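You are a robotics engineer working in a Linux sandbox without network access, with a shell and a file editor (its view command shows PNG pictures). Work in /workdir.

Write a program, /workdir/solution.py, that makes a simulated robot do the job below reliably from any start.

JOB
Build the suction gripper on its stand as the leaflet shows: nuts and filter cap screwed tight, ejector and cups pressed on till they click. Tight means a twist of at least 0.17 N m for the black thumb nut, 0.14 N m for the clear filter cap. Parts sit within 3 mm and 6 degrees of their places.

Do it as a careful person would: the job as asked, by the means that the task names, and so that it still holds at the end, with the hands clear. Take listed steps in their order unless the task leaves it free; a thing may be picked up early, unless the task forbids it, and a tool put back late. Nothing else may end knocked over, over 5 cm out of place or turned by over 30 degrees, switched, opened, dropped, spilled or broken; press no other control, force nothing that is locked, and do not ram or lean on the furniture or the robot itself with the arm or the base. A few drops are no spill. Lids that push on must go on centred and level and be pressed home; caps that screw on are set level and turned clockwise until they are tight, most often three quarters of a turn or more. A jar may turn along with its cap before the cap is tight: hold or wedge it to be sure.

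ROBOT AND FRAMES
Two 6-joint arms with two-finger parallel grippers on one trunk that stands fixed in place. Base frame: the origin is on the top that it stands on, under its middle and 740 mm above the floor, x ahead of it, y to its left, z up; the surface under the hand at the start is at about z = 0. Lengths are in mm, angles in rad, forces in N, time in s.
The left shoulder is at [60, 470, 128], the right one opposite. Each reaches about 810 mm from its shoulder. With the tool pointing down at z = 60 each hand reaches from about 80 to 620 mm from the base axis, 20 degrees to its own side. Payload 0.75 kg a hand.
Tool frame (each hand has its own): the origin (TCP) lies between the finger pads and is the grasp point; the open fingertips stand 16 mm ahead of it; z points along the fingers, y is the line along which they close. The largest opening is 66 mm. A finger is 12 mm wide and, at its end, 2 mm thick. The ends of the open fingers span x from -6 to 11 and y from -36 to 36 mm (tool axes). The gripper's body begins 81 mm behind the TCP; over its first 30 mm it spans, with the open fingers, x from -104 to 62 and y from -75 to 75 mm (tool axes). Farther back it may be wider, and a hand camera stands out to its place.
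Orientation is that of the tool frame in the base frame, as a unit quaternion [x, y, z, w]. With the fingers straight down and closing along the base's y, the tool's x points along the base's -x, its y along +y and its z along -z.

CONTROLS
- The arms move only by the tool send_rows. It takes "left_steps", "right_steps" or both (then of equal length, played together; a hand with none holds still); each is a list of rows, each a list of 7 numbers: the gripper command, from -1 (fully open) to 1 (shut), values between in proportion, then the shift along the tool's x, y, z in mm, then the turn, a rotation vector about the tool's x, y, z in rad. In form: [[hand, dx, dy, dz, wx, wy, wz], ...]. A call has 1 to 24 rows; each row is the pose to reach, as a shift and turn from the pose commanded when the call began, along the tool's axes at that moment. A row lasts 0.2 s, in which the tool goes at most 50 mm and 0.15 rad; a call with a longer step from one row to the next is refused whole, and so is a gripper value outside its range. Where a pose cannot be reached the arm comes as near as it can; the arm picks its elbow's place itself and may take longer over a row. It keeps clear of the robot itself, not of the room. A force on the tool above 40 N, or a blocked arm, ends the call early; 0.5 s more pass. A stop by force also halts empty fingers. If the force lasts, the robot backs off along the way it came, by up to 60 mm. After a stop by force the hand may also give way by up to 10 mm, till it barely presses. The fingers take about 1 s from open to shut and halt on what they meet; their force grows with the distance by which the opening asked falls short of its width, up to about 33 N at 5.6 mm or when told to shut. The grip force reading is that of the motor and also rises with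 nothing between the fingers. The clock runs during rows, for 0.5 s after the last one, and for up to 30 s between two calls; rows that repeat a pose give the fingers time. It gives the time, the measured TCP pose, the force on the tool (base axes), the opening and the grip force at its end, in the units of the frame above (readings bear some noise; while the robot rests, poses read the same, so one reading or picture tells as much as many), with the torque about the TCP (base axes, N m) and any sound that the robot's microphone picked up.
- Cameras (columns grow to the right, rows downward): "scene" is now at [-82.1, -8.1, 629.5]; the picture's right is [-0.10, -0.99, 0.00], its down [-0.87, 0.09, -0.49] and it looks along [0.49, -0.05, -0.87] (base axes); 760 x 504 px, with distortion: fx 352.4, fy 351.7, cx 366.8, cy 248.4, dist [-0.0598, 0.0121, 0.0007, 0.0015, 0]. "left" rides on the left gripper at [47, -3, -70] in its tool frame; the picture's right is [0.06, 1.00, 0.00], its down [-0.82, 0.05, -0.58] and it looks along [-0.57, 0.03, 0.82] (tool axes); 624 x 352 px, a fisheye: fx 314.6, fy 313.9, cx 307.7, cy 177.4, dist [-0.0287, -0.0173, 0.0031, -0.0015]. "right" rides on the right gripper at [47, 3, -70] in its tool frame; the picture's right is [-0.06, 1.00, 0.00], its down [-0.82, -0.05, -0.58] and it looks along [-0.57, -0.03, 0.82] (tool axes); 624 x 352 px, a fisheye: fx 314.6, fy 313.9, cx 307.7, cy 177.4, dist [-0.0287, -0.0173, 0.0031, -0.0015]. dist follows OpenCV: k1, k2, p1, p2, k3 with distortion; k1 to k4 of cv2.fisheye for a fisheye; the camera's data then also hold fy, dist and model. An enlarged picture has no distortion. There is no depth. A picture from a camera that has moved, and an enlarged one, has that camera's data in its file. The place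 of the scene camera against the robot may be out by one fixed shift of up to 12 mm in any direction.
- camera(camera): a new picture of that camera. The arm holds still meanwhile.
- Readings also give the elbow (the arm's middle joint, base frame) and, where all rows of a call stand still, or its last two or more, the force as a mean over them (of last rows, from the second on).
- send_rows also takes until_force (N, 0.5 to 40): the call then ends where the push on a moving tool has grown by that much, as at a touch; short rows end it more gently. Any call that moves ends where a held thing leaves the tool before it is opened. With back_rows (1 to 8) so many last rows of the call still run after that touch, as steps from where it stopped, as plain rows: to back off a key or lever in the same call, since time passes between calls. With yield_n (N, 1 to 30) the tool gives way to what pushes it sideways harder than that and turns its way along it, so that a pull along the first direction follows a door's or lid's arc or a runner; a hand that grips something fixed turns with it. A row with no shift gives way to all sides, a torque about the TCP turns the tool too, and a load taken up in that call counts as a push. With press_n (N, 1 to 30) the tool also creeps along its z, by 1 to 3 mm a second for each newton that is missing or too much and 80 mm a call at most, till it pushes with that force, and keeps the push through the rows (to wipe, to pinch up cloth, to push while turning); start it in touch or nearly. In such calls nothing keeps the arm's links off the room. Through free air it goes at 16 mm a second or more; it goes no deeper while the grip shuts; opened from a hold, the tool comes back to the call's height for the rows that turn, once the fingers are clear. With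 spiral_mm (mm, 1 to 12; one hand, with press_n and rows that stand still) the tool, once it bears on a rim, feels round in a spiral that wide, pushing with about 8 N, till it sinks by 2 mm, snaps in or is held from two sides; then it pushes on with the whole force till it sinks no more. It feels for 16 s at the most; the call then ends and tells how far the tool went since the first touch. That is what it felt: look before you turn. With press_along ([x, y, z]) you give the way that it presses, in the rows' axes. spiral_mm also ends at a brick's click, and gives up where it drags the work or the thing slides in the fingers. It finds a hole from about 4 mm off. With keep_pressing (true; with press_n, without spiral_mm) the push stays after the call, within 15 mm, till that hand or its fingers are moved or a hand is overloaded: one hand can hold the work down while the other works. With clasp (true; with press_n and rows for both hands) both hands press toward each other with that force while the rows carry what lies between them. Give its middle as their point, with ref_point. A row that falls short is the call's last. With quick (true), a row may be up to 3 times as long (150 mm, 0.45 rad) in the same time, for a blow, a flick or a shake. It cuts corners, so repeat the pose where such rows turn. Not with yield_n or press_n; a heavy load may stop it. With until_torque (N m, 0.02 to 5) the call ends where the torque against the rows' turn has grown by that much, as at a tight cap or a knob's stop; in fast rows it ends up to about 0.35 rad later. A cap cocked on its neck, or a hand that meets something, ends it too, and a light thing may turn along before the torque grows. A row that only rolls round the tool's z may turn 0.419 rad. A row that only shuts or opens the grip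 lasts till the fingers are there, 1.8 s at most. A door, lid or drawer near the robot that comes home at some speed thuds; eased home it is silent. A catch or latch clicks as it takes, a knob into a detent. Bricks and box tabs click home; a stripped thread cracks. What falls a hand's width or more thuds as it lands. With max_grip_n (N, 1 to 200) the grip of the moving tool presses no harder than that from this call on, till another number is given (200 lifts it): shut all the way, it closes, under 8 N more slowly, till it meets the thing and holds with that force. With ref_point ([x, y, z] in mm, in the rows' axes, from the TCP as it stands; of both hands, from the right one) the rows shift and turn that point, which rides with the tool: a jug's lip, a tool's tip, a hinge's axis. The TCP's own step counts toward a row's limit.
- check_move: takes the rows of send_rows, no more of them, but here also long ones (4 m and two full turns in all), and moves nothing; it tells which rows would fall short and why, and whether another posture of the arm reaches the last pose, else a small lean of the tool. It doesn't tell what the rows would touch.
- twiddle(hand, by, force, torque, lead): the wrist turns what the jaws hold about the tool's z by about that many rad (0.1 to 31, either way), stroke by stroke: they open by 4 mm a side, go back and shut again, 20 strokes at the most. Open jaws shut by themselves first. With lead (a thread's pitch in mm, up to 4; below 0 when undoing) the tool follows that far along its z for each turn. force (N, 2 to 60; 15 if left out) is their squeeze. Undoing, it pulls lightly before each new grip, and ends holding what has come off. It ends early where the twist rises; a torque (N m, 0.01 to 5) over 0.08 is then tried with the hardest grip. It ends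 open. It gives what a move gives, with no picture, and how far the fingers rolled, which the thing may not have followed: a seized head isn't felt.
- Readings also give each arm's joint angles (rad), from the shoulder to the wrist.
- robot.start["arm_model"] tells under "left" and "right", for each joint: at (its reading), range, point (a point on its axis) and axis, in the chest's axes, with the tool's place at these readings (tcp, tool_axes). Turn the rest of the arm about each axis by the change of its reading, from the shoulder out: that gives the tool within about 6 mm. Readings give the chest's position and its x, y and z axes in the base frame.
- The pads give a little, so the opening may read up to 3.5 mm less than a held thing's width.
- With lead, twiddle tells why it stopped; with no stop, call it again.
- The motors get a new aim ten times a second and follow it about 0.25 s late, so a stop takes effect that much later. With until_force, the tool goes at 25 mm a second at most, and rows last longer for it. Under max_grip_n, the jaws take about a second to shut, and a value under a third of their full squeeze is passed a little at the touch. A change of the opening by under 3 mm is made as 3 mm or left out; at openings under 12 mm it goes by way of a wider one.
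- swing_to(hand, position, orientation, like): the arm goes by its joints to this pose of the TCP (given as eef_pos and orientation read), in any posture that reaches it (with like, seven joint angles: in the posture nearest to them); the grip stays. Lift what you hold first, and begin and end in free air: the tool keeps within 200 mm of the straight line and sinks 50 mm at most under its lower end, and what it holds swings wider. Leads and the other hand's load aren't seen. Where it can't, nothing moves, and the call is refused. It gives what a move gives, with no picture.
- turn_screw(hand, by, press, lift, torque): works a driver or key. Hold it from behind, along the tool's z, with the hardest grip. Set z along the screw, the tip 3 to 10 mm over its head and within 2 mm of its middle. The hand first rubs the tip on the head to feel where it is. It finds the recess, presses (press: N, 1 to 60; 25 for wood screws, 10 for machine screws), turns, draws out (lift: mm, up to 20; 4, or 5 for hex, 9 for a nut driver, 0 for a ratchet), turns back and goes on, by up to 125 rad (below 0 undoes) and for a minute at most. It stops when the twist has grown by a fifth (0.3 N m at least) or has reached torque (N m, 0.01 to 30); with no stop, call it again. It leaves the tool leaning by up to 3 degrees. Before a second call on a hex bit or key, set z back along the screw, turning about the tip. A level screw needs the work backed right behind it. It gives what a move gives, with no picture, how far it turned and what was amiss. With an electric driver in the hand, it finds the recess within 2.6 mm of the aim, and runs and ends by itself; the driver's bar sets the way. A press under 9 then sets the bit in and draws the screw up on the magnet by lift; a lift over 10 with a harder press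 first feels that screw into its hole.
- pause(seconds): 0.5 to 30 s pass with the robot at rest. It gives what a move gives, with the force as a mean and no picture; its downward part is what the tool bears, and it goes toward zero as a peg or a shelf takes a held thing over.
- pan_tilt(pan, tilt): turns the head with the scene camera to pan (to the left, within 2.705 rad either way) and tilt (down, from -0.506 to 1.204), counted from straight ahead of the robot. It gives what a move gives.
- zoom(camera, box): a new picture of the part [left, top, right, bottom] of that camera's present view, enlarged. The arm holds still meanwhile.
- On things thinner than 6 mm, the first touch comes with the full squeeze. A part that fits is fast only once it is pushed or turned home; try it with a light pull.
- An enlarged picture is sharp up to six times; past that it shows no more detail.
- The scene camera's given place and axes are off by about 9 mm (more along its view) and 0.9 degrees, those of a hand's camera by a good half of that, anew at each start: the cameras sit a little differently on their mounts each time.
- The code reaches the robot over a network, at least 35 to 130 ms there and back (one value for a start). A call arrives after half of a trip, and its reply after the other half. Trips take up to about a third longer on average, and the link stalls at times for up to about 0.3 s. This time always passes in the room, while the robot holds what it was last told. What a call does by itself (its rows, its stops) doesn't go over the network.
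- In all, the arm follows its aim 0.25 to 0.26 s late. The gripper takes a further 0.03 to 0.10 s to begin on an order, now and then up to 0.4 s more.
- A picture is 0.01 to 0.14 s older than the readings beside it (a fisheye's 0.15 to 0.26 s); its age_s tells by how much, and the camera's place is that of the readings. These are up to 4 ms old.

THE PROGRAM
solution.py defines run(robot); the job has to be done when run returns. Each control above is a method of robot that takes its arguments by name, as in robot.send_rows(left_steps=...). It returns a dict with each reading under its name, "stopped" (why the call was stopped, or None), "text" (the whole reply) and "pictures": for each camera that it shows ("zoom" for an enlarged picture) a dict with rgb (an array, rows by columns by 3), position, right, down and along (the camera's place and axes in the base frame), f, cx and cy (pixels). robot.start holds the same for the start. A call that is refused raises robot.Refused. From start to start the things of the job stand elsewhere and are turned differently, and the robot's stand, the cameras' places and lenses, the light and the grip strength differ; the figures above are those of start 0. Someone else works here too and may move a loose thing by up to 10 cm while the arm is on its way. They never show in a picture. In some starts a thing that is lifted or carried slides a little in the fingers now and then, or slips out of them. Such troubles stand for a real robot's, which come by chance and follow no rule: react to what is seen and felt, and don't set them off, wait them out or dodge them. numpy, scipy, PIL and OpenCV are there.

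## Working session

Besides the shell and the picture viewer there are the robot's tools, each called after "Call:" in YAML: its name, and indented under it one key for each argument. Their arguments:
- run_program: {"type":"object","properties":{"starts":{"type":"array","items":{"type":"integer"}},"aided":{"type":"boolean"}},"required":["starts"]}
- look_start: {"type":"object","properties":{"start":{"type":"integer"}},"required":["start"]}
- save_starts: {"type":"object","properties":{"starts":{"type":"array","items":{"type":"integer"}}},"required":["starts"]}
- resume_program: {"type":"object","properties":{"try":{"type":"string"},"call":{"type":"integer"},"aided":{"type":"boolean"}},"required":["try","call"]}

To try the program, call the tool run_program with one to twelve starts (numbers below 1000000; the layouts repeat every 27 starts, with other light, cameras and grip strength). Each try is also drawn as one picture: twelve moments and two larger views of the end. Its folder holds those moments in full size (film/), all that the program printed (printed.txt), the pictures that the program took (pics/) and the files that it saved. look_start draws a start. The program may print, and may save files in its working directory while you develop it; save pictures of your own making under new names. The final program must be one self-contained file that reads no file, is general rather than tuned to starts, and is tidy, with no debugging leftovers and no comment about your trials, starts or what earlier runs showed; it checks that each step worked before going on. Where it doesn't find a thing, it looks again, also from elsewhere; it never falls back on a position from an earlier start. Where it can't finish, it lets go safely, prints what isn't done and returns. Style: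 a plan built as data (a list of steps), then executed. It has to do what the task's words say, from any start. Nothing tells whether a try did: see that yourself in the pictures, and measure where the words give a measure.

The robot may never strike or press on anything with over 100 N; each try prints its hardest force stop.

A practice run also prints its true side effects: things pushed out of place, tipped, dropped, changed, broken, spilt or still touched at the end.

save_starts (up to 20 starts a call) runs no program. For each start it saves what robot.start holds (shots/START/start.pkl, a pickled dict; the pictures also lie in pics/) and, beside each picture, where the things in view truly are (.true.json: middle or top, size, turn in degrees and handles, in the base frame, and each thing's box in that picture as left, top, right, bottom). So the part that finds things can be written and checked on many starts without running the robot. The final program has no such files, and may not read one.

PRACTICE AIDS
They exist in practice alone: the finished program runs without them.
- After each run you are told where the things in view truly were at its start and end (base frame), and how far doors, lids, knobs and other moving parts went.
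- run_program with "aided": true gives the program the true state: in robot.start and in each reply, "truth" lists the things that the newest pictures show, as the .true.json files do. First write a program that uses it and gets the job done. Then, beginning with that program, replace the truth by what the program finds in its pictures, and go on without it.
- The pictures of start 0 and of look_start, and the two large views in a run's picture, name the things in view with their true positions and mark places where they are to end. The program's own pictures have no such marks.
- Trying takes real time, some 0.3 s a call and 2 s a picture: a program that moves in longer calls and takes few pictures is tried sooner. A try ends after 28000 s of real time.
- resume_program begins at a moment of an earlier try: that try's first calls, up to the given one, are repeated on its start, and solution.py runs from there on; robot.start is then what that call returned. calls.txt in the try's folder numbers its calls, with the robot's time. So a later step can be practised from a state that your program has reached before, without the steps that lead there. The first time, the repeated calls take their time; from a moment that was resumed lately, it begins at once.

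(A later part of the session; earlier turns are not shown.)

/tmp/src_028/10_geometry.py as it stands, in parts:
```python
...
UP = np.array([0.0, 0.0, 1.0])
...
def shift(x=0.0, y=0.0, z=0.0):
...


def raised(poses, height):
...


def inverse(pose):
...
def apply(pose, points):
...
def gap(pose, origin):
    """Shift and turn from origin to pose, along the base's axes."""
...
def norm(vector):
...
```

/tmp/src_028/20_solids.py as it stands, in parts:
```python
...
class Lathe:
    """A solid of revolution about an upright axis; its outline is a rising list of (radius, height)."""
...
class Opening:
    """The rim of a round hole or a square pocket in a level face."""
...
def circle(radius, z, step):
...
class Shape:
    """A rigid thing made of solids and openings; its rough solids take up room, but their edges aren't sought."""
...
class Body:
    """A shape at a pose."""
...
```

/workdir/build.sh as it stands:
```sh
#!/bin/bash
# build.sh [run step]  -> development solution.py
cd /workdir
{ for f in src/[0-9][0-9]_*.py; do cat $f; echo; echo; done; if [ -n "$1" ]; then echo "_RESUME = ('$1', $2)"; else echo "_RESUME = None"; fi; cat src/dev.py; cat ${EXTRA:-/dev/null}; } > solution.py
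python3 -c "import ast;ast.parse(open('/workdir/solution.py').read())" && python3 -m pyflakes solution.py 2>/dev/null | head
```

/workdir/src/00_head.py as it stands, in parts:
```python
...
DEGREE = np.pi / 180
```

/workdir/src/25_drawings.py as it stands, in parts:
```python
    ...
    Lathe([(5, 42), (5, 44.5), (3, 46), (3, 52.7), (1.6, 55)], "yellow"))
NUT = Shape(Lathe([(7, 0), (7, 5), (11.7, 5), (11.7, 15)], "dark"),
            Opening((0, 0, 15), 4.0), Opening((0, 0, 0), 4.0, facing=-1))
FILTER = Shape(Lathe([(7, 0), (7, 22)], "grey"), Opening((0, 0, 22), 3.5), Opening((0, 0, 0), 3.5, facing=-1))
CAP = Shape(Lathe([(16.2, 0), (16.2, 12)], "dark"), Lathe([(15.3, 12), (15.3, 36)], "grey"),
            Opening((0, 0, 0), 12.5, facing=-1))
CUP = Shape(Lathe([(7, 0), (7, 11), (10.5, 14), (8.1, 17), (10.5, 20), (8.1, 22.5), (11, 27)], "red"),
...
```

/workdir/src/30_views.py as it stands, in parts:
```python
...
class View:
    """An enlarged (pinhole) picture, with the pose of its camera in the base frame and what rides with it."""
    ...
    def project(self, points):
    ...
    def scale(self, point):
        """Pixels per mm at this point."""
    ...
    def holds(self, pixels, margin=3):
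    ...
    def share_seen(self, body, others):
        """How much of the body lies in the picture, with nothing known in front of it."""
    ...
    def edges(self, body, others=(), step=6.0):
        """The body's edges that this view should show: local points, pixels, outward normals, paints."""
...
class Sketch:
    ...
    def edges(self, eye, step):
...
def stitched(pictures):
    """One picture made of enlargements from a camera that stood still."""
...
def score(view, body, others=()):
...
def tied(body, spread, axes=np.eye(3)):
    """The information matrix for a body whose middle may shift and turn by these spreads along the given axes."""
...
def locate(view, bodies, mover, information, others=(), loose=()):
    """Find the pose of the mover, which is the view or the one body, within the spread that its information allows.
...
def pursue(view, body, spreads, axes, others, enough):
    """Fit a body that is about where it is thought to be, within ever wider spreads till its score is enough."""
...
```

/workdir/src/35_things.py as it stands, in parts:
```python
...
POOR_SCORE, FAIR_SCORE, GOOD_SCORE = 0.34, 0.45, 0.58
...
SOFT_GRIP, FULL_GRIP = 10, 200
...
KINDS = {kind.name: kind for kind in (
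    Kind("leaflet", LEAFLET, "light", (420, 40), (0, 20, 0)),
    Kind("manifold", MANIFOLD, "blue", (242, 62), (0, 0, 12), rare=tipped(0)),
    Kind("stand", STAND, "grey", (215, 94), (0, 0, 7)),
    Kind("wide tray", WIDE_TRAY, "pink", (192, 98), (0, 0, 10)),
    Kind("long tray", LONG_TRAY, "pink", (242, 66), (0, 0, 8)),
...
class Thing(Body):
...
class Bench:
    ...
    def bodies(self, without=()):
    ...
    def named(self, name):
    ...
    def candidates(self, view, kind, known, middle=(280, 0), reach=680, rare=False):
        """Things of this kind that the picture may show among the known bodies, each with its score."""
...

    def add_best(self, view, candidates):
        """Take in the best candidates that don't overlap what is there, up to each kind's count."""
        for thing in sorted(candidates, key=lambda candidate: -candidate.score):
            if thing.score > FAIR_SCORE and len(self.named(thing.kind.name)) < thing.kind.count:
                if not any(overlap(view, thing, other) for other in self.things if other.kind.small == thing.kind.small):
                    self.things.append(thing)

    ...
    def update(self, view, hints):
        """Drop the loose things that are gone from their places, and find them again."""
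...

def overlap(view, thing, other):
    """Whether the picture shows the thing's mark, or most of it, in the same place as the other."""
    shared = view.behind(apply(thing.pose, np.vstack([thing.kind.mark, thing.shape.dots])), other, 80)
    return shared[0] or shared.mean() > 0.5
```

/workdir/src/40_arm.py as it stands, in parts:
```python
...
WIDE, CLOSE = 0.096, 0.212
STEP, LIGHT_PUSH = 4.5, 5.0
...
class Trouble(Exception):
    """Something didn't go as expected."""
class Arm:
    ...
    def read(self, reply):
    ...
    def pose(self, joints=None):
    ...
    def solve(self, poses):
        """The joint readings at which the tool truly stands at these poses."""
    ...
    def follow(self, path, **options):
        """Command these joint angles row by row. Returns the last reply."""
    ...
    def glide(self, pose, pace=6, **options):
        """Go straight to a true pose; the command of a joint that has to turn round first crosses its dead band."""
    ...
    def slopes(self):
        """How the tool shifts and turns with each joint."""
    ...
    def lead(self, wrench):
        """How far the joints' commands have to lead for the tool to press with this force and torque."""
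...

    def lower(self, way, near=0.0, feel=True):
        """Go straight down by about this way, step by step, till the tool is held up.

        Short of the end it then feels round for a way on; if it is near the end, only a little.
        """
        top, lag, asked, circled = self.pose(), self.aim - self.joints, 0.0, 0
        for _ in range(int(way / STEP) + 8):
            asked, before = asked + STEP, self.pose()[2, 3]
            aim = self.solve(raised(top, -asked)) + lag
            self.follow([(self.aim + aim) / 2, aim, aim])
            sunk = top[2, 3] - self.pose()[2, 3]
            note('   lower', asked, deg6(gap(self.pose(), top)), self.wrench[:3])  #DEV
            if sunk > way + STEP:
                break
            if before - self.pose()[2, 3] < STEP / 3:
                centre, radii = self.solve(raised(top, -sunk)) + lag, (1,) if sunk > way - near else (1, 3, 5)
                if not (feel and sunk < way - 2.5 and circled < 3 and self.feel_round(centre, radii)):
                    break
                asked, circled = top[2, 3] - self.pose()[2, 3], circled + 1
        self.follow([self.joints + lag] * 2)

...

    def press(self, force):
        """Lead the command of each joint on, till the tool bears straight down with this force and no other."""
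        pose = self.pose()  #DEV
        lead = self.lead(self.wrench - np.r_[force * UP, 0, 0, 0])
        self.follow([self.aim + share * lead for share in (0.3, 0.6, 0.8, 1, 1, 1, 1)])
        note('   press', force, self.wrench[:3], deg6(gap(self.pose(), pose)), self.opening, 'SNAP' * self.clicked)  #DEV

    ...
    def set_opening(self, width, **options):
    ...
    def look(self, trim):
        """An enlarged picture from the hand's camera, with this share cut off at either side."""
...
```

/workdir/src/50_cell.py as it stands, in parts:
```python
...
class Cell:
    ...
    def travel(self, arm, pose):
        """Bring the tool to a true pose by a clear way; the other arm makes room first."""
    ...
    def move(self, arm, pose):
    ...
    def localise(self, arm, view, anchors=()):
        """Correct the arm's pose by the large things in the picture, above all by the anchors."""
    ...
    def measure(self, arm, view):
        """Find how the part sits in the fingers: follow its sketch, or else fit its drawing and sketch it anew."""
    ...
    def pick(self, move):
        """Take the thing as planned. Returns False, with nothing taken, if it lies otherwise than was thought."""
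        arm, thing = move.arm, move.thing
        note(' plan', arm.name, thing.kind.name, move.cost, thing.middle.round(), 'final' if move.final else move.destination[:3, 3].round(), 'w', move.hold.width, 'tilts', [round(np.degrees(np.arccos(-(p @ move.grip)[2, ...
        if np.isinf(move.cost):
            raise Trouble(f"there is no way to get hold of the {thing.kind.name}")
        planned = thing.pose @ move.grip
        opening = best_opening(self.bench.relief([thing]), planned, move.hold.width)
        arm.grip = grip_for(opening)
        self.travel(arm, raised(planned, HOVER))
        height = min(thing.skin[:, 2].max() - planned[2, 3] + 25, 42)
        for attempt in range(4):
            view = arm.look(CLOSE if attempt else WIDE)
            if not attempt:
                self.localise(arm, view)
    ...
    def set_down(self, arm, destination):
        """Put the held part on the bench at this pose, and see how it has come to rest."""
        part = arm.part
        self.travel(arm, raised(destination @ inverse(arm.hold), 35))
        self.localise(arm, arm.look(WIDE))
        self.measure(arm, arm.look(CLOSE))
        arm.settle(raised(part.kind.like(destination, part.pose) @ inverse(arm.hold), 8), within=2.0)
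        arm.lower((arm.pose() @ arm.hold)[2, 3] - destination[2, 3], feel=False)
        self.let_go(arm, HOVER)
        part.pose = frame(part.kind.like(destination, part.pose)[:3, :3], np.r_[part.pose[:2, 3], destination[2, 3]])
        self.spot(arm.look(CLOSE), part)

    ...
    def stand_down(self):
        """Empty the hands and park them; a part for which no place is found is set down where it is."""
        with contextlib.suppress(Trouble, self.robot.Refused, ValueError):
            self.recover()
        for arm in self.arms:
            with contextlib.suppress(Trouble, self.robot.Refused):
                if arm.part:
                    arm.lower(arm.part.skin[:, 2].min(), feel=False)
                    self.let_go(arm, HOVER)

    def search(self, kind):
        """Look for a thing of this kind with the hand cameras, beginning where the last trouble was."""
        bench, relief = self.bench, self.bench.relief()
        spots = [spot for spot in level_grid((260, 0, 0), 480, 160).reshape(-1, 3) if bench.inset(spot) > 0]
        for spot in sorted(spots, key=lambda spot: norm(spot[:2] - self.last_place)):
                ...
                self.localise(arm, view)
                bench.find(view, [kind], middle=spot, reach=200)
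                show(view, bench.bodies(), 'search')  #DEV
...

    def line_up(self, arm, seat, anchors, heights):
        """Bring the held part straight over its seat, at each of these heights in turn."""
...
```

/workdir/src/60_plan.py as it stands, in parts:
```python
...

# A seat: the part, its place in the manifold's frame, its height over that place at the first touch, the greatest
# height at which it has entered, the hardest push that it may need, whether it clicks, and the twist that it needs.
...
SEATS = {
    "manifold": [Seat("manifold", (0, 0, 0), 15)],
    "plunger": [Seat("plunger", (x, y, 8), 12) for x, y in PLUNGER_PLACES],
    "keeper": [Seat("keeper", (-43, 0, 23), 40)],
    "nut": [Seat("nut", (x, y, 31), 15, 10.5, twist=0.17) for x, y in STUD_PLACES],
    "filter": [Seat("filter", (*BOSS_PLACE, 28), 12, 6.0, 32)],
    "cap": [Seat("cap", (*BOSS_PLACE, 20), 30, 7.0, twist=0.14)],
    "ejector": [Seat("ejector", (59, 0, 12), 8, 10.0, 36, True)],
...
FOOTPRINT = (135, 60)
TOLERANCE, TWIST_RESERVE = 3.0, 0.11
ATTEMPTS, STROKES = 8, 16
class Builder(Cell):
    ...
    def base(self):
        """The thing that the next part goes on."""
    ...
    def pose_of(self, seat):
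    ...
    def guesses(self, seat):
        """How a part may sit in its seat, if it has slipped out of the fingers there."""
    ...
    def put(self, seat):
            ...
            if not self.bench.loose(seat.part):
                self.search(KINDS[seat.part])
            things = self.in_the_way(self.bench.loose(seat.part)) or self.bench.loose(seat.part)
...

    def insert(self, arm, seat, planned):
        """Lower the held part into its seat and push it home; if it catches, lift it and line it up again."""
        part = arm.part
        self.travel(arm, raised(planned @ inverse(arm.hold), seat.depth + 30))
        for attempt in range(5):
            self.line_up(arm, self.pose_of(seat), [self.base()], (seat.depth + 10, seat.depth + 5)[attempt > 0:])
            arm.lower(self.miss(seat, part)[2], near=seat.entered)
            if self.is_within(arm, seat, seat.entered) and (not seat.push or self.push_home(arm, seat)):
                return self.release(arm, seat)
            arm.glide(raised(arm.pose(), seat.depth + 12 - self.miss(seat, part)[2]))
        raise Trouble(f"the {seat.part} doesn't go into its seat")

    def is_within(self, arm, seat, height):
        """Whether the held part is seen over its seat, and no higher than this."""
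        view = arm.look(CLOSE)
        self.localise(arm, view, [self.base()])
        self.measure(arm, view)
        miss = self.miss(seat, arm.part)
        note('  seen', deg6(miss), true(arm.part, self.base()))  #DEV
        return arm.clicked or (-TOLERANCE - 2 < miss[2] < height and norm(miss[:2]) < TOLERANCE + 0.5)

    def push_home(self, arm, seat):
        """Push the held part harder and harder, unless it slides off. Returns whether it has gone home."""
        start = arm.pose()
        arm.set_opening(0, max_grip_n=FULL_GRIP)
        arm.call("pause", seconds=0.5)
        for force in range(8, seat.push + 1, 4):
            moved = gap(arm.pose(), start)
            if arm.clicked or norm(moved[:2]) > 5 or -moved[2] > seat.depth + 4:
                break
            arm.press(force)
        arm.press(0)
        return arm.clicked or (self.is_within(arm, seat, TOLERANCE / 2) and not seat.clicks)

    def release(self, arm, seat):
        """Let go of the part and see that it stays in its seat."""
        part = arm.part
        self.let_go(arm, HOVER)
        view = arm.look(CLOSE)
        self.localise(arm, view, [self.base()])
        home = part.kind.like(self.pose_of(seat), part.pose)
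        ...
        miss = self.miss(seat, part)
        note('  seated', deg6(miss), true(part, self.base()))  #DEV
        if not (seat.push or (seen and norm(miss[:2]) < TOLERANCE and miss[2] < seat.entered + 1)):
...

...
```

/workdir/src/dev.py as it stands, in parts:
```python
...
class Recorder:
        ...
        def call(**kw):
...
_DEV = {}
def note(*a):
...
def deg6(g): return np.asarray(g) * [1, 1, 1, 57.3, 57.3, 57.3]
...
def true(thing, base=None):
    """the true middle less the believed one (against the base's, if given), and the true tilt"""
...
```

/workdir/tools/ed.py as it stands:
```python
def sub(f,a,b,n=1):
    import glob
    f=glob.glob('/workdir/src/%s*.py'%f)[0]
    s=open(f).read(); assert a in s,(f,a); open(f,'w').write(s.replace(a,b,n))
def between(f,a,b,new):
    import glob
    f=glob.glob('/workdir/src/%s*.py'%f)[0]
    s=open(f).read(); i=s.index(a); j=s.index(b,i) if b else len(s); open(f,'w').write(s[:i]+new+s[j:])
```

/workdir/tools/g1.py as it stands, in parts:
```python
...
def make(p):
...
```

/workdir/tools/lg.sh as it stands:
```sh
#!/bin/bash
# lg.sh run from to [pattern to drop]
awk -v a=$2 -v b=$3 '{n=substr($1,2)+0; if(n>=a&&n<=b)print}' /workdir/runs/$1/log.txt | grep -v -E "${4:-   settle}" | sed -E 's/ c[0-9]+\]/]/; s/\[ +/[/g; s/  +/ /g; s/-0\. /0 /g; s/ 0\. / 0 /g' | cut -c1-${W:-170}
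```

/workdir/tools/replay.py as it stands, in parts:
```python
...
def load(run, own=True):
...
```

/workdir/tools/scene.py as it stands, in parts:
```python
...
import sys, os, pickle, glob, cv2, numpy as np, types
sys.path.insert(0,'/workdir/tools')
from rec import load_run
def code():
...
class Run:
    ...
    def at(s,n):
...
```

View /tmp/a.png

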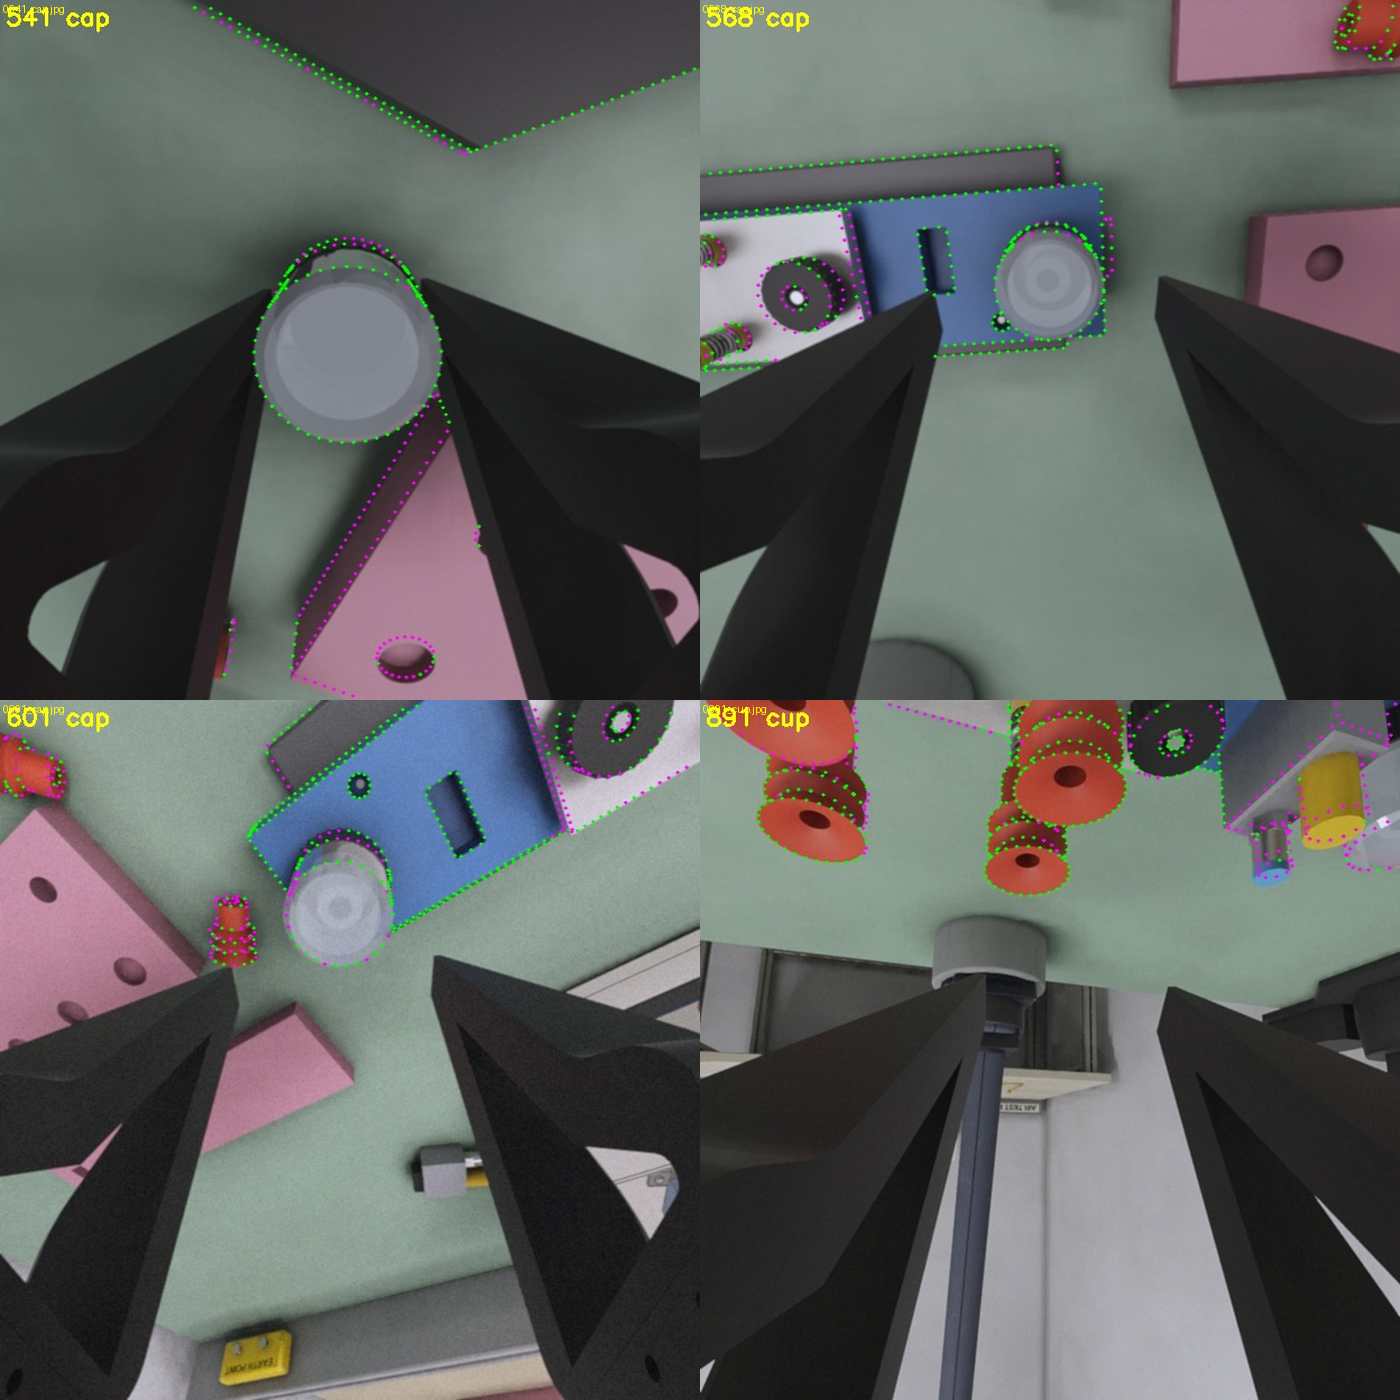

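```bash
cd /workdir; grep -E "cap" runs/030_start28/log.txt | grep -v survey | sed -E 's/ c[0-9]+\]/]/; s/\[ +/[/g; s/  +/ /g' | cut -c1-130 | head -24; tools/lg.sh 030_start28 569 646 | grep -E "shut|stroke|height"; ls runs/030_start28/dbg | awk -F_ '$1>569 && $1<600'
```

```text
[569 1048s] STEP 13 set on the filter cap
[569 1048s] plan right cap 0.50 [360. -191. 32.] final w 30.60 tilts [0, 0]
[572 1056s] refind cap [0.54] [1.8 -0.9 -0.3 0.9 -0.8 0. ] TRUE-0.2,+0.9,+0.3/t0~1
[574 1058s] refind cap [0.58] [-1.1 -0.4 -0.5 0.2 2. 0. ] TRUE+0.9,+1.4,+0.8/t0~1
[577 1062s] refind cap [0.44, 0.55] [-1.3 2.5 -1.5 -3.6 -0.9 0.1] TRUE+1.0,-1.9,+2.3/t0~2
[581 1071s] follow cap 0.90 [90.3] 31.00
[583 1074s] follow cap 0.91 [92.7] 31.00
[587 1082s] follow cap 0.77 [90.3] [1. -0.5 -2.5 0.4 -1. -0. ] 31.00
[598 1098s] follow cap 0.76 [85.6 90.3] [-0.6 0.7 0.5 2.1 1.5 -0.1] 30.80
[601 1102s] refind cap [0.63] [0.3 0.6 1.9 -0.8 -2.4 -0. ] TRUE-0.4,-1.5,+0.7/t0~2
[601 1102s] STEP 14 screw the filter cap tight
[617 1137s] refind cap [0.68] [-0.5 0.6 -0.7 -2.3 0.9 0. ] TRUE+1.3,-1.5,+0.3/t0~2
[623 1150s] refind cap [0.67] [0.4 0.9 -0.9 -2. -0.9 0. ] TRUE+0.4,-0.8,-0.8/t0~2
[636 1174s] refind cap [0.64] [0.5 0.5 -1.6 -2.4 -0.8 0. ] TRUE+0.3,-1.4,-0.2/t0~2
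[645 1190s] refind cap [0.61] [-0.6 0.7 -0.6 -0.3 -2.1 -0. ] TRUE+1.4,-1.5,-0.7/t0~2
[576 1062s] shut 31.00 32.00 [-1.9 0.9 -2.3 0 0.6 0.1]
[615 1136s] stroke 2.48 30.80 []
[617 1137s] height 3.80 TRUE+0.6,-0.6,+0.3/t0~2
[621 1149s] stroke 2.49 30.20 []
[623 1150s] height 2.95 TRUE-0.4,-0.9,-0.8/t0~2
[634 1172s] stroke 2.49 30.80 []
[636 1174s] height 1.34 TRUE-0.4,-0.5,-0.2/t0~2
[643 1188s] stroke 1.45 29.80 [21. 28. 28.]
[645 1190s] height 0.80 TRUE+0.6,-0.7,-0.7/t0~2
0572_cap.jpg
0574_cap.jpg
0577_cap.jpg
0581_held.jpg
0583_held.jpg
0587_held.jpg
0598_held.jpg
```

```bash
cd /workdir; cat > tools/v3.py <<'EOF'
import sys; sys.path.insert(0,'/workdir/tools')
from scene import *
m=code()
ims=[]
for run,ns in (('030_start32',(538,568,582,1004)),('030_start28',(574,601,645,705))):
    R=Run(m,run)
    for n in ns:
        if n not in R.looks: n=min(R.looks,key=lambda k:abs(k-n))
        b,arm,view=R.at(n)
        man=[t for t in b.bench.named('manifold')][0]
        b.localise(arm,view,[man] if n not in (538,574) else [])
        T=[t for t in R.calls[n][3]['truth'] if 'cap' in t['name']]
        if not T: continue
        c=np.array(T[0]['centre'],float)
        cap=m.Thing(m.KINDS['cap'],m.shift(*(c-[0,0,18])))
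        if n not in (538,574): cap.pose=man.pose@m.shift(101,0,c[2]-18-28)
        uv=view.project(cap.middle); s=view.scale(cap.middle); r=int(28*s)
        if not view.holds(uv): continue
        M=np.float32([[700/(2*r),0,350-uv[0]*700/(2*r)],[0,700/(2*r),350-uv[1]*700/(2*r)]])
        im=cv2.warpAffine(np.clip(view.rgb[:,:,::-1]*1.3,0,255).astype(np.uint8),M,(700,700),flags=cv2.INTER_CUBIC)
        P,u,nn,pt=view.edges(cap,[],6.0)
        for p in u: cv2.circle(im,tuple((M@np.r_[p,1]).astype(int)),2,(0,255,255),-1)
        cv2.putText(im,'%s %d'%(run,n),(5,25),0,0.8,(0,255,255),2); ims.append(im)
while len(ims)%3: ims.append(ims[0]*0)
cv2.imwrite('/tmp/a.png',cv2.resize(np.vstack([np.hstack(ims[k:k+3]) for k in range(0,len(ims),3)]),None,fx=0.7,fy=0.7,interpolation=cv2.INTER_AREA))
EOF
python3 tools/v3.py
```

```text
(no output)
```

View /tmp/a.png

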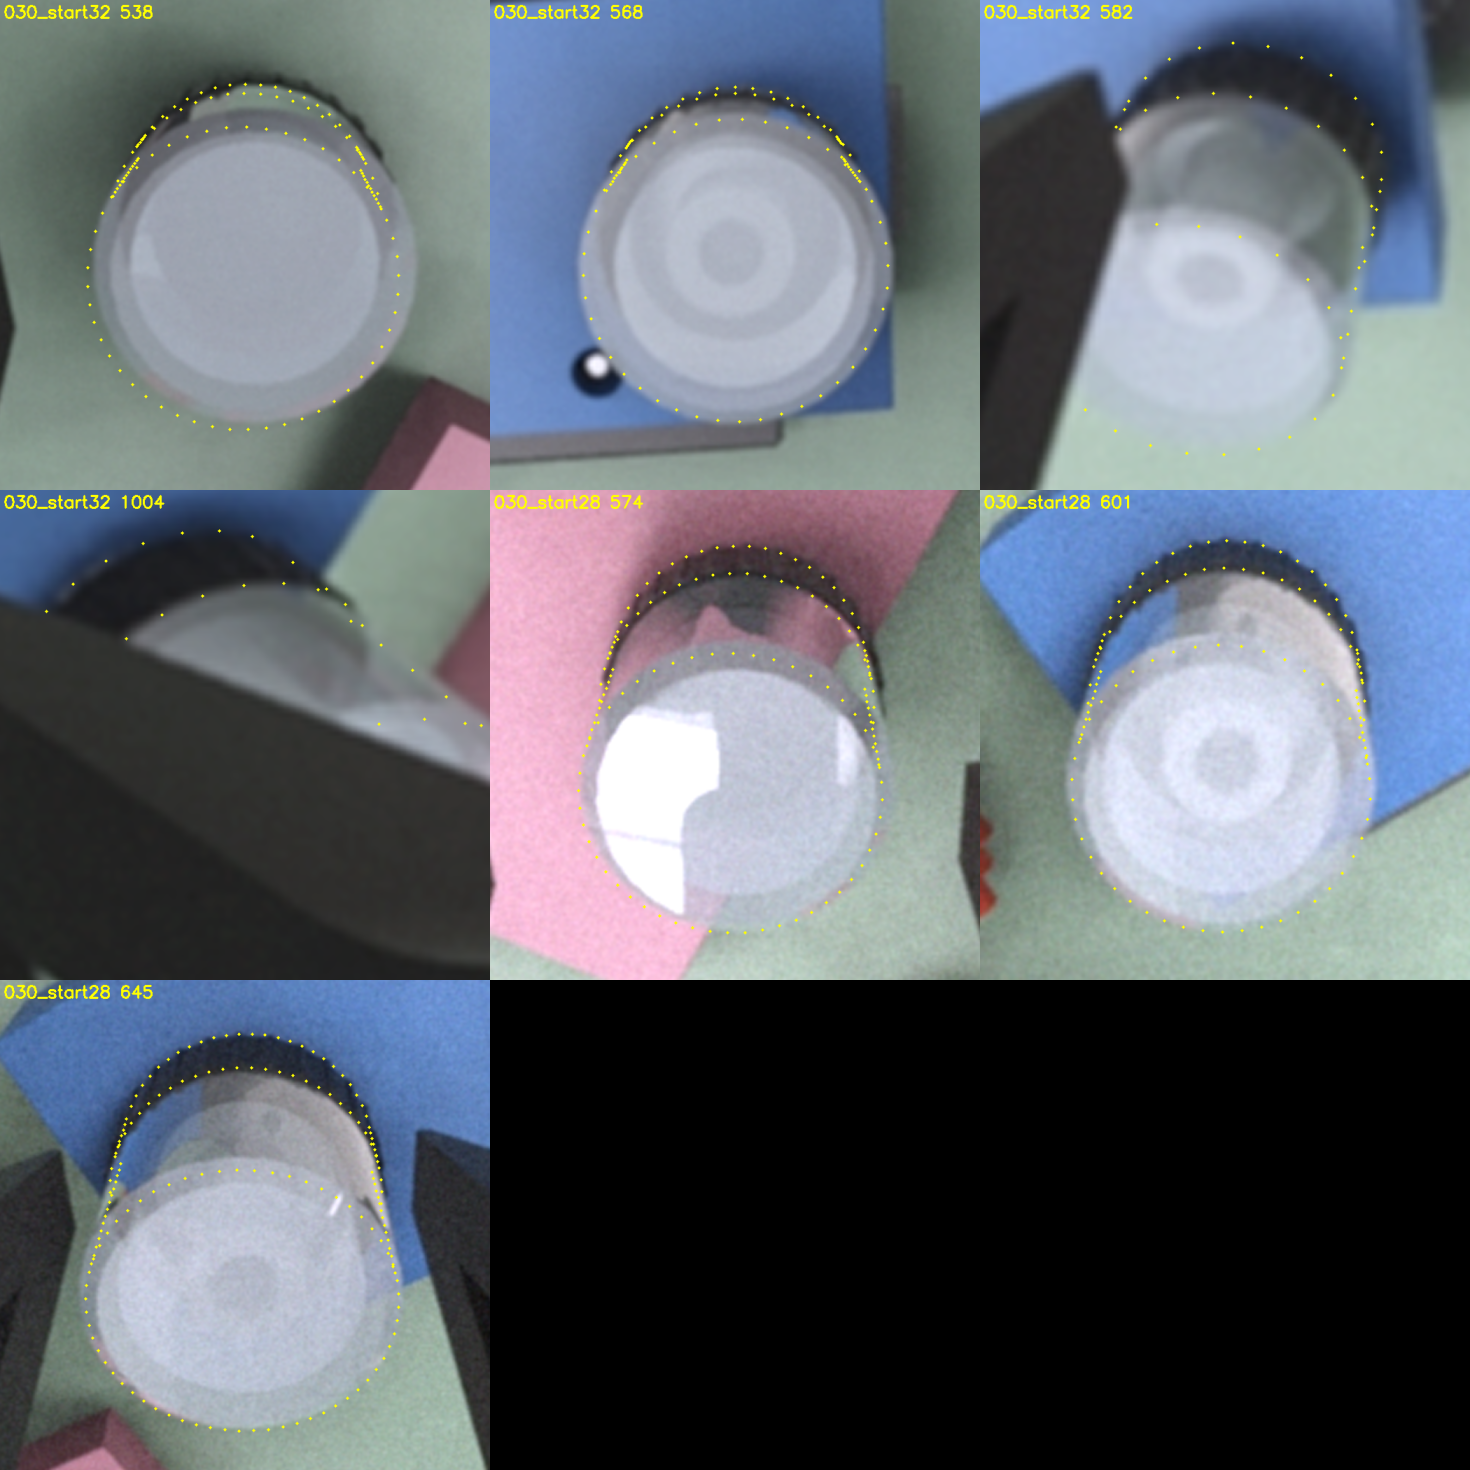

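```bash
cd /workdir; cat > tools/v4.py <<'EOF'
# collects close views of seated parts at their nominal poses, for checking the drawings
import sys; sys.path.insert(0,'/workdir/tools')
from scene import *
m=code()
data=[]
for run in sys.argv[1:]:
    R=Run(m,run); cnt={}
    for n in sorted(R.looks):
        st=R.looks[n]
        if st['held'] is not None or not any(f and name=='plunger' for name,p,f,s in st['things']): continue
        b,arm,view=R.at(n)
        man=b.bench.named('manifold')[0]
        T=R.calls[n][3]['truth']; want=[]
        for t in b.bench.things:
            if t.fitted and t.kind.small and view.scale(t.middle)>2.5 and view.share_seen(t,b.bench.bodies())>0.6 and cnt.get(t.kind.name,0)<14:
                c=[x for x in T if t.kind.name in x['name'].split() and 'holder' not in x['name'] and np.linalg.norm(x['centre']-t.middle)<8 and x['tilt']<2 and not (t.kind.name=='filter' and 'cap' in x['name'])]
                if t.kind.name=='filter' and any(k.fitted for k in b.bench.named('cap')): continue
                if t.kind.name=='plunger' and any(k.fitted for k in b.bench.named('keeper')): continue
                if c and np.random.rand()<(0.25 if t.kind.name=='nut' else 1): want.append((t,c[0]))
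        if not want or not b.localise(arm,view,[man]): continue
        for t,c in want:
            seat=min(m.SEATS[t.kind.name],key=lambda s:np.linalg.norm((man.pose@m.shift(*s.place))[:2,3]-t.pose[:2,3]))
            pose=man.pose@m.shift(*seat.place); dz=c['centre'][2]-m.apply(pose,t.shape.middle)[2]
            if abs(dz)<0.9: dz=0
            cnt[t.kind.name]=cnt.get(t.kind.name,0)+1
            data.append((run,n,b.bench.things.index(t),t.kind.name,m.raised(pose,dz),view.pose))
    print(run,cnt)
pickle.dump(data,open('/tmp/seated.pkl','wb'))
EOF
python3 tools/v4.py 030_start28 030_start32
cat > tools/v5.py <<'EOF'
import sys; sys.path.insert(0,'/workdir/tools')
from scene import *
m=code(); Lathe,Shape,Opening=m.Lathe,m.Shape,m.Opening
data=pickle.load(open('/tmp/seated.pkl','rb')); RR={}
def cases(name):
    out=[]
    for run,n,k,nm,pose,vp in data:
        if nm!=name: continue
        if run not in RR: RR[run]=Run(m,run)
        b,arm,view=RR[run].at(n); view.pose=vp; view.maps={}
        out.append((view,pose,b.bench.bodies([b.bench.things[k]]),run,n))
    return out
def check(C,shape,tag):
    E=[];S=[];S0=[]
    for view,pose,others,run,n in C:
        t=m.Body(shape,pose); S0.append(m.score(view,t,others))
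        turn=40/shape.radius
        s,_=m.locate(view,[t],t,m.tied(t,(1,1,2,turn,turn,turn)),others); S.append(s); E.append(m.gap(t.pose,pose)[:3]*[0,0,1]+(t.middle-m.apply(pose,shape.middle))*[1,1,0])
    E=np.array(E); print(tag,len(C),'score0 %.3f score %.3f'%(np.mean(S0),np.mean(S)),'z mean %.2f sd %.2f max %.1f'%(E[:,2].mean(),E[:,2].std(),abs(E[:,2]).max()),'lat rms %.2f'%np.sqrt((E[:,:2]**2).sum(1).mean()),flush=True)
def tune(C,make,p,steps=(0.4,0.2)):
    p=np.array(p,float)
    f=lambda p:np.mean([m.score(v,m.Body(s,pose),o) for s in [make(*p)] for v,pose,o,_,_ in C])
    best=f(p)
    for st in steps:
        for rep in range(2):
            for k in range(len(p)):
                for d in (st,-st):
                    while True:
                        q=p.copy(); q[k]+=d; v=f(q)
                        if v>best+1e-4: p,best=q,v
                        else: break
    print('tuned',p.round(2).tolist(),'%.3f'%best); return p
if __name__=='__main__':
    for name in ('plunger','nut','filter','cap','cup','ejector'):
        C=cases(name)
        if C: check(C,m.KINDS[name].shape,name)
EOF
python3 tools/v5.py
```

```text
030_start28 {'plunger': 10, 'nut': 11, 'cap': 12, 'cup': 2}
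030_start32 {'plunger': 9, 'nut': 9}
plunger 19 score0 0.555 score 0.605 z mean -0.96 sd 0.87 max 2.4 lat rms 0.85
nut 20 score0 0.624 score 0.714 z mean -0.21 sd 0.56 max 1.9 lat rms 0.77
cap 12 score0 0.520 score 0.595 z mean 0.20 sd 1.02 max 2.6 lat rms 0.93
cup 2 score0 0.756 score 0.781 z mean -0.37 sd 0.10 max 0.5 lat rms 0.46
```

```bash
cd /workdir; cat > /tmp/t.py <<'EOF'
import sys; sys.path.insert(0,'/workdir/tools')
from v5 import *
C=cases('cap')
make=lambda r1,h1,r2,h2: Shape(Lathe([(r1,0),(r1,h1)],"dark"),Lathe([(r2,h1),(r2,h2)],"grey"),Opening((0,0,0),12.5,facing=-1),rough=[Lathe([(12,30),(12,36)])],spacing=8)
p=tune(C,make,[16.4,12,15.9,34.5]); check(C,make(*p),'cap')
C=cases('nut')
make=lambda r1,h1,r2,h2,r3: Shape(Lathe([(r1,0),(r1,h1),(r2,h1),(r2,h2)],"dark"),Opening((0,0,h2),r3),spacing=8)
p=tune(C,make,[7,5,11.7,15,4]); check(C,make(*p),'nut')
C=cases('plunger')
make=lambda r1,r2,a,b,r3,c,r4,d,e,r5,f,r6: Shape(Lathe([(4.2,0),(5,1),(5,a),(r2,a),(r2,b),(r1,b),(r1,c)],"yellow"),Lathe([(r3,c),(r3,d)]),Lathe([(r4,d),(r4,e),(r5,e+1.5),(r5,f),(r6,55)],"yellow"),spacing=8)
p=tune(C,make,[5,8,12,15,4.8,29,5,42,44.5,3,52.7,1.6]); check(C,make(*p),'plunger')
EOF
python3 /tmp/t.py
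```

```text
tuned [16.2, 13.4, 15.9, 34.3] 0.655
cap 12 score0 0.655 score 0.662 z mean 0.26 sd 0.37 max 0.8 lat rms 0.19
tuned [7.0, 4.8, 11.9, 14.4, 2.8] 0.674
nut 20 score0 0.674 score 0.735 z mean 0.13 sd 0.66 max 1.6 lat rms 0.80
tuned [4.0, 8.0, 14.0, 14.6, 5.0, 27.2, 5.0, 43.6, 43.7, 2.6, 52.9, 1.6] 0.628
plunger 19 score0 0.628 score 0.664 z mean 0.90 sd 1.31 max 3.6 lat rms 0.78
```

```bash
cd /workdir; cat > /tmp/e.py <<'EOF'
exec(open('/workdir/tools/ed.py').read())
sub('25','''CAP = Shape(Lathe([(16.2, 0), (16.2, 12)], "dark"), Lathe([(15.3, 12), (15.3, 36)], "grey"),
            Opening((0, 0, 0), 12.5, facing=-1))''','''CAP = Shape(Lathe([(16.3, 0), (16.3, 13.4)], "dark"), Lathe([(15.9, 13.4), (15.9, 34.3)], "grey"),
            Opening((0, 0, 0), 12.5, facing=-1), rough=[Lathe([(12, 34), (12, 36)])])''')
sub('25','''Lathe([(7, 0), (7, 5), (11.7, 5), (11.7, 15)], "dark"),
            Opening((0, 0, 15), 4.0), Opening((0, 0, 0), 4.0, facing=-1))''','''Lathe([(7, 0), (7, 5), (11.8, 5), (11.8, 14.7)], "dark"),
            Opening((0, 0, 14.7), 3.2), Opening((0, 0, 0), 4.0, facing=-1))''')
sub('45','30.6','31.6',2)
between('40','    def lower(self','    def press(self','''    def lower(self, way):
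        """Go straight down by about this way, step by step, till the tool is held up; then take the load off."""
        top, lag = self.pose(), self.aim - self.joints
        for asked in np.arange(1, way / STEP + 4) * STEP:
            before, aim = self.pose()[2, 3], self.solve(raised(top, -asked)) + lag
            self.follow([(self.aim + aim) / 2, aim, aim])
            note('   lower', asked, deg6(gap(self.pose(), top)), self.wrench[:3])  #DEV
            if before - self.pose()[2, 3] < STEP / 3 or top[2, 3] - self.pose()[2, 3] > way + STEP:
                break
        self.follow([self.joints + lag] * 2)

    def feel_round(self):
        """Bear down lightly and lead the tool round in a spiral, by the wrist alone. Returns whether it sank."""
        height, lag = self.pose()[2, 3], self.aim - self.joints
        centre = self.aim + self.lead(np.r_[-LIGHT_PUSH * UP, 0, 0, 0])
        sway, turns = np.linalg.pinv(self.slopes()[3:, [0, 1, 5]])[:2], np.linspace(0, 2, 21)
        for radius in (1, 3, 5):
            spiral = (radius + turns)[:, None] * np.c_[np.cos(2 * np.pi * turns), np.sin(2 * np.pi * turns)]
            self.follow([centre, *(centre + np.pad(spiral @ sway, ((0, 0), (3, 0)))), centre, centre])
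            note('   circle', self.part.kind.name, radius, self.pose()[2, 3] - height, self.wrench[:3])  #DEV
            if self.pose()[2, 3] < height - 2:
                self.follow([self.joints + lag] * 2)
                return True
        return False

''')
sub('50','destination[2, 3], feel=False)','destination[2, 3])')
sub('50','.min(), feel=False)','.min())')
between('60','    def insert(self','    def release(self','''    def insert(self, arm, seat, planned):
        """Lower the held part into its seat and push it home; if it catches, lift it and try again a little aside."""
        part = arm.part
        self.travel(arm, raised(planned @ inverse(arm.hold), seat.depth + 30))
        for attempt, aside in enumerate(ASIDES):
            heights = (seat.depth + 10, seat.depth + 5)[attempt > 0:]
            self.line_up(arm, self.pose_of(seat) @ shift(*aside), [self.base()], heights)
            if self.enter(arm, seat) and (not seat.push or self.push_home(arm, seat)):
                return self.release(arm, seat)
            arm.glide(raised(arm.pose(), seat.depth + 12 - self.miss(seat, part)[2]))
        raise Trouble(f"the {seat.part} doesn't go into its seat")

    def sight(self, arm, seat):
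        """Look at the held part. Returns how far it is beside its seat, how far above it, and how much it leans."""
        view = arm.look(CLOSE)
        self.localise(arm, view, [self.base()])
        self.measure(arm, view)
        miss = self.miss(seat, arm.part)
        note('  seen', seat.part, deg6(miss), true(arm.part, self.base()))  #DEV
        return norm(miss[:2]), miss[2], norm(miss[3:5])

    def enter(self, arm, seat):
        """Lower the held part, feeling round wherever it is held up. Returns whether it has entered its seat."""
        for _ in range(4):
            arm.lower(self.miss(seat, arm.part)[2])
            beside, above, lean = self.sight(arm, seat)
            if above < seat.entered or not arm.feel_round():
                break
        straight = lean < PRESSING_LEAN or not seat.push
        return arm.clicked or (beside < TOLERANCE and -2 * TOLERANCE < above < seat.entered and straight)

    def push_home(self, arm, seat):
        """Push the held part harder and harder, unless it slides off. Returns whether it has gone home."""
        start = arm.pose()
        arm.set_opening(0, max_grip_n=FULL_GRIP)
        arm.call("pause", seconds=0.5)
        for force in range(8, seat.push + 1, 4):
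            moved = gap(arm.pose(), start)
            if arm.clicked or norm(moved[:2]) > 5 or -moved[2] > seat.depth + 4:
                break
            arm.press(force)
        arm.press(0)
        if arm.clicked:
            return True
        beside, above, _ = self.sight(arm, seat)
        return not seat.clicks and beside < TOLERANCE and abs(above) < TOLERANCE + 1

''')
sub('60','''TOLERANCE, TWIST_RESERVE = 3.0, 0.11''','''ASIDES = ((0, 0), (0, 0), (1, 0), (-1, 0), (0, 1), (0, -1))
TOLERANCE, PRESSING_LEAN, TWIST_RESERVE = 3.0, 4 * DEGREE, 0.11''')
sub('60','30, 7.0, twist','30, 9.0, twist')
sub('60',"note('  seated', deg6","note('  seated', seat.part, deg6")
EOF
python3 /tmp/e.py; ./build.sh
cat >> tools/scene.py <<'EOF'
    def head(s,n):
        """the head view whose last tile is call n, with the state of the last look before it"""
        m=s.m; b,arm,_=s.at(max(k for k in s.looks if k<n)); pics=[]
        for k in range(n-8,n+1):
            p=dict(s.calls[k][3]['pictures']['zoom']); p['rgb']=cv2.imread(p['file'])[:,:,::-1]; pics.append(p)
        m._DEV['robot'].truth=s.calls[n][3].get('truth')
        return b,m.View(m.stitched(pics),*b.head)
EOF
cat > /tmp/t.py <<'EOF'
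import sys; sys.path.insert(0,'/workdir/tools')
from scene import *
m=code(); R=Run(m,'030_start32'); b,view=R.head(579)
man=b.bench.named('manifold')[0]; b.seated[m.SEATS['manifold'][0]]=man
for t in b.bench.things: print(t.kind.name,t.fitted,'%.2f'%m.score(view,t,b.bench.bodies()),'%.2f'%view.share_seen(t,b.bench.bodies()),end=' | ')
print()
b.bench.things=[t for t in b.bench.things if t.kind.name!='cap']
for name in ('cap','ejector','cup'):
  for seat in m.SEATS[name]:
    for h in b.guesses(seat):
        p=h.pose; s=m.pursue(view,h,[(1.5,1.5,3,1,1,1)],np.eye(3),b.bench.bodies(),0.58); print(name,'%.2f'%s,b.miss(seat,h)[:3])
b.bench.update(view,b.guesses(m.SEATS['cap'][0])); print([(t.kind.name,t.score,t.middle) for t in b.bench.named('cap')])
m.show0(view,b.bench.bodies(),'x')
uv=view.project(man.middle).astype(int); im=cv2.imread('dbg/%04d_x.jpg'%m._DEV['robot'].n); cv2.imwrite('/tmp/a.png',cv2.resize(im[uv[1]-150:uv[1]+130,uv[0]-260:uv[0]+260],None,fx=2,fy=2))
EOF
python3 /tmp/t.py; grep -E "plan .* cap|survey" runs/030_start32/log.txt | sed -E "s/survey.*(\('cap[^)]*\)).*/survey \1/" | cut -c1-140 | tail -8
```

```text
leaflet False 0.69 0.61 | manifold True 0.90 0.40 | stand True 0.62 0.26 | wide tray False 1.01 1.00 | long tray False 1.01 0.97 | keeper True 0.68 0.80 | nut True 0.64 0.84 | filter True 0.00 0.00 | ejector False 0.75 1.00 | cup False 0.69 1.00 | cup False 0.69 1.00 | plunger True 0.53 0.61 | nut True 0.59 0.82 | plunger True 0.46 0.61 | cap False 0.50 0.80 | cup False 0.66 1.00 | plunger True 0.35 0.61 | plunger True 0.39 0.61 | cup False 0.64 1.00 | 
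cap 0.64 [ 0.9 -0.9  2.4]
cap 0.63 [-1.1 -0.5  5.2]
cap 0.59 [-4.   0.9 11. ]
ejector 0.06 [ 0.8  2.8 -0.2]
ejector 0.05 [0.1 2.8 1. ]
ejector 0.05 [-0.5  3.1  2.1]
cup 0.03 [-1.   0.6 -2.8]
cup 0.03 [-1.7  0.8 -1.6]
cup 0.01 [-0.  -0.3  7.3]
cup 0.00 [0.2 0.  0.8]
cup 0.01 [-1.4  0.9  0.9]
cup 0.00 [-0.5  3.   6.7]
cup 0.01 [ 1.  -1.7  2.7]
cup 0.00 [ 0.1 -0.2  3.7]
cup 0.01 [-0.5 -1.7  4.8]
cup -0.02 [-0.4  0.8 -1.4]
cup -0.00 [-0.9  1.8  0.2]
cup -0.00 [-0.2  2.4  6.7]
[]
[599 1049s c89] survey [('leaflet', 0.88, [576.0, 56.0, 133.0]), ('wide tray', 1.01, [259.0, -310.0, 9.0]), ('long tray', 1.01, [385.0, -297
[745 1509s c150] survey [('leaflet', 0.88, [576.0, 56.0, 133.0]), ('wide tray', 1.01, [259.0, -310.0, 9.0]), ('long tray', 1.01, [385.0, -29
[851 1835s c210] survey [('leaflet', 0.88, [576.0, 56.0, 133.0]), ('wide tray', 1.01, [259.0, -310.0, 9.0]), ('long tray', 1.01, [385.0, -29
[961 2187s c266] survey [('leaflet', 0.88, [576.0, 56.0, 133.0]), ('wide tray', 1.01, [259.0, -310.0, 9.0]), ('long tray', 1.01, [385.0, -29
[1004 2340s c295]  plan left cap inf [305.  64.  77.] final w 30.60 tilts [6, 180]
[1016 2359s c302] survey [('leaflet', 0.88, [576.0, 56.0, 133.0]), ('wide tray', 1.01, [259.0, -310.0, 9.0]), ('long tray', 1.01, [385.0, -2
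[1164 2827s c364] survey [('leaflet', 0.88, [576.0, 56.0, 133.0]), ('wide tray', 1.01, [259.0, -310.0, 9.0]), ('long tray', 1.01, [385.0, -2
[1261 3114s c415] survey [('leaflet', 0.88, [576.0, 56.0, 133.0]), ('wide tray', 1.01, [259.0, -310.0, 9.0]), ('long tray', 1.01, [385.0, -2
```

View /tmp/a.png

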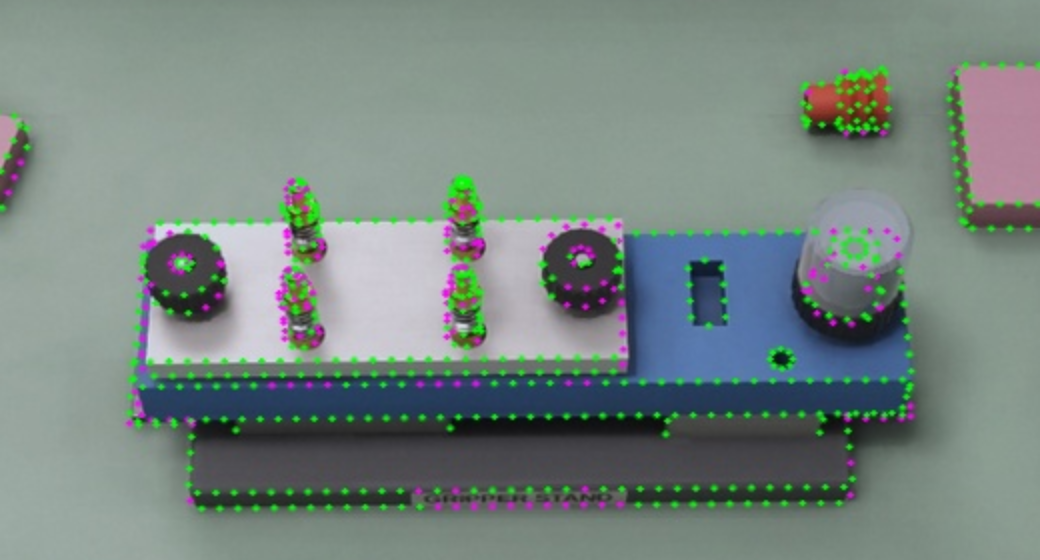

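```bash
cd /workdir; cat > /tmp/e.py <<'EOF'
exec(open('/workdir/tools/ed.py').read())
between('35','    def add_best(self','def overlap(','''    def lacks(self, kind):
        return len(self.named(kind.name)) < kind.count

    def add_best(self, view, candidates):
        """Take in the best candidates that don't overlap what is there, up to each kind's count."""
        for thing in sorted(candidates, key=lambda candidate: -candidate.score):
            peers = [other for other in self.things if other.kind.small == thing.kind.small]
            taken = any(overlap(view, thing, other) or other.fitted and overlap(view, other, thing) for other in peers)
            if thing.score > FAIR_SCORE and self.lacks(thing.kind) and not taken:
                self.things.append(thing)

    def add_hinted(self, view, hints):
        """Take in the best of these guesses at a missing thing, if the picture bears it out."""
        known = self.bodies()
        things = [Thing(hint.kind, hint.pose) for hint in hints
                  if self.lacks(hint.kind) and view.share_seen(hint, known) > 0.3]
        for thing in things:
            thing.score = pursue(view, thing, [(1.5, 1.5, 3, 1, 1, 1)], np.eye(3), known, GOOD_SCORE)
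        self.things += sorted((thing for thing in things if thing.score > FAIR_SCORE), key=lambda t: t.score)[-1:]

    def find(self, view, kinds, **region):
        """Take in the missing things of these kinds that the picture shows; large ones first, rare rests last."""
        groups = [[kind] for kind in kinds if not kind.small] + [[kind for kind in kinds if kind.small]]
        for group, rare in itertools.product(groups, (False, True)):
            self.add_best(view, [thing for kind in group if self.lacks(kind)
                                 for thing in self.candidates(view, kind, self.bodies(), rare=rare, **region)])

    def update(self, view, hints):
        """Drop the loose things that are gone from their places, and find them again."""
        self.things = [thing for thing in self.things if not thing.lost]
        known = self.bodies()
        self.things = [thing for thing in self.things
                       if thing.fitted or score(view, thing, known) > GOOD_SCORE or view.share_seen(thing, known) < 0.4]
        self.add_hinted(view, hints)
        self.find(view, KINDS.values())


''')
sub('50','def search(self, kind):','def search(self, kind, hints=()):')
sub('50','''                bench.find(view, [kind], middle''','''                bench.add_hinted(view, hints)
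                bench.find(view, [kind], middle''')
sub('50','''        if np.isinf(move.cost):
''','''        if np.isinf(move.cost):
            thing.lost = True
''')
sub('60','self.search(KINDS[seat.part])','self.search(KINDS[seat.part], self.guesses(seat))')
EOF
python3 /tmp/e.py; ./build.sh; python3 /tmp/t.py | tail -1
```

```text
[('cap', 0.6361349802278506, array([ 295.2, -123. ,   68.3]))]
```

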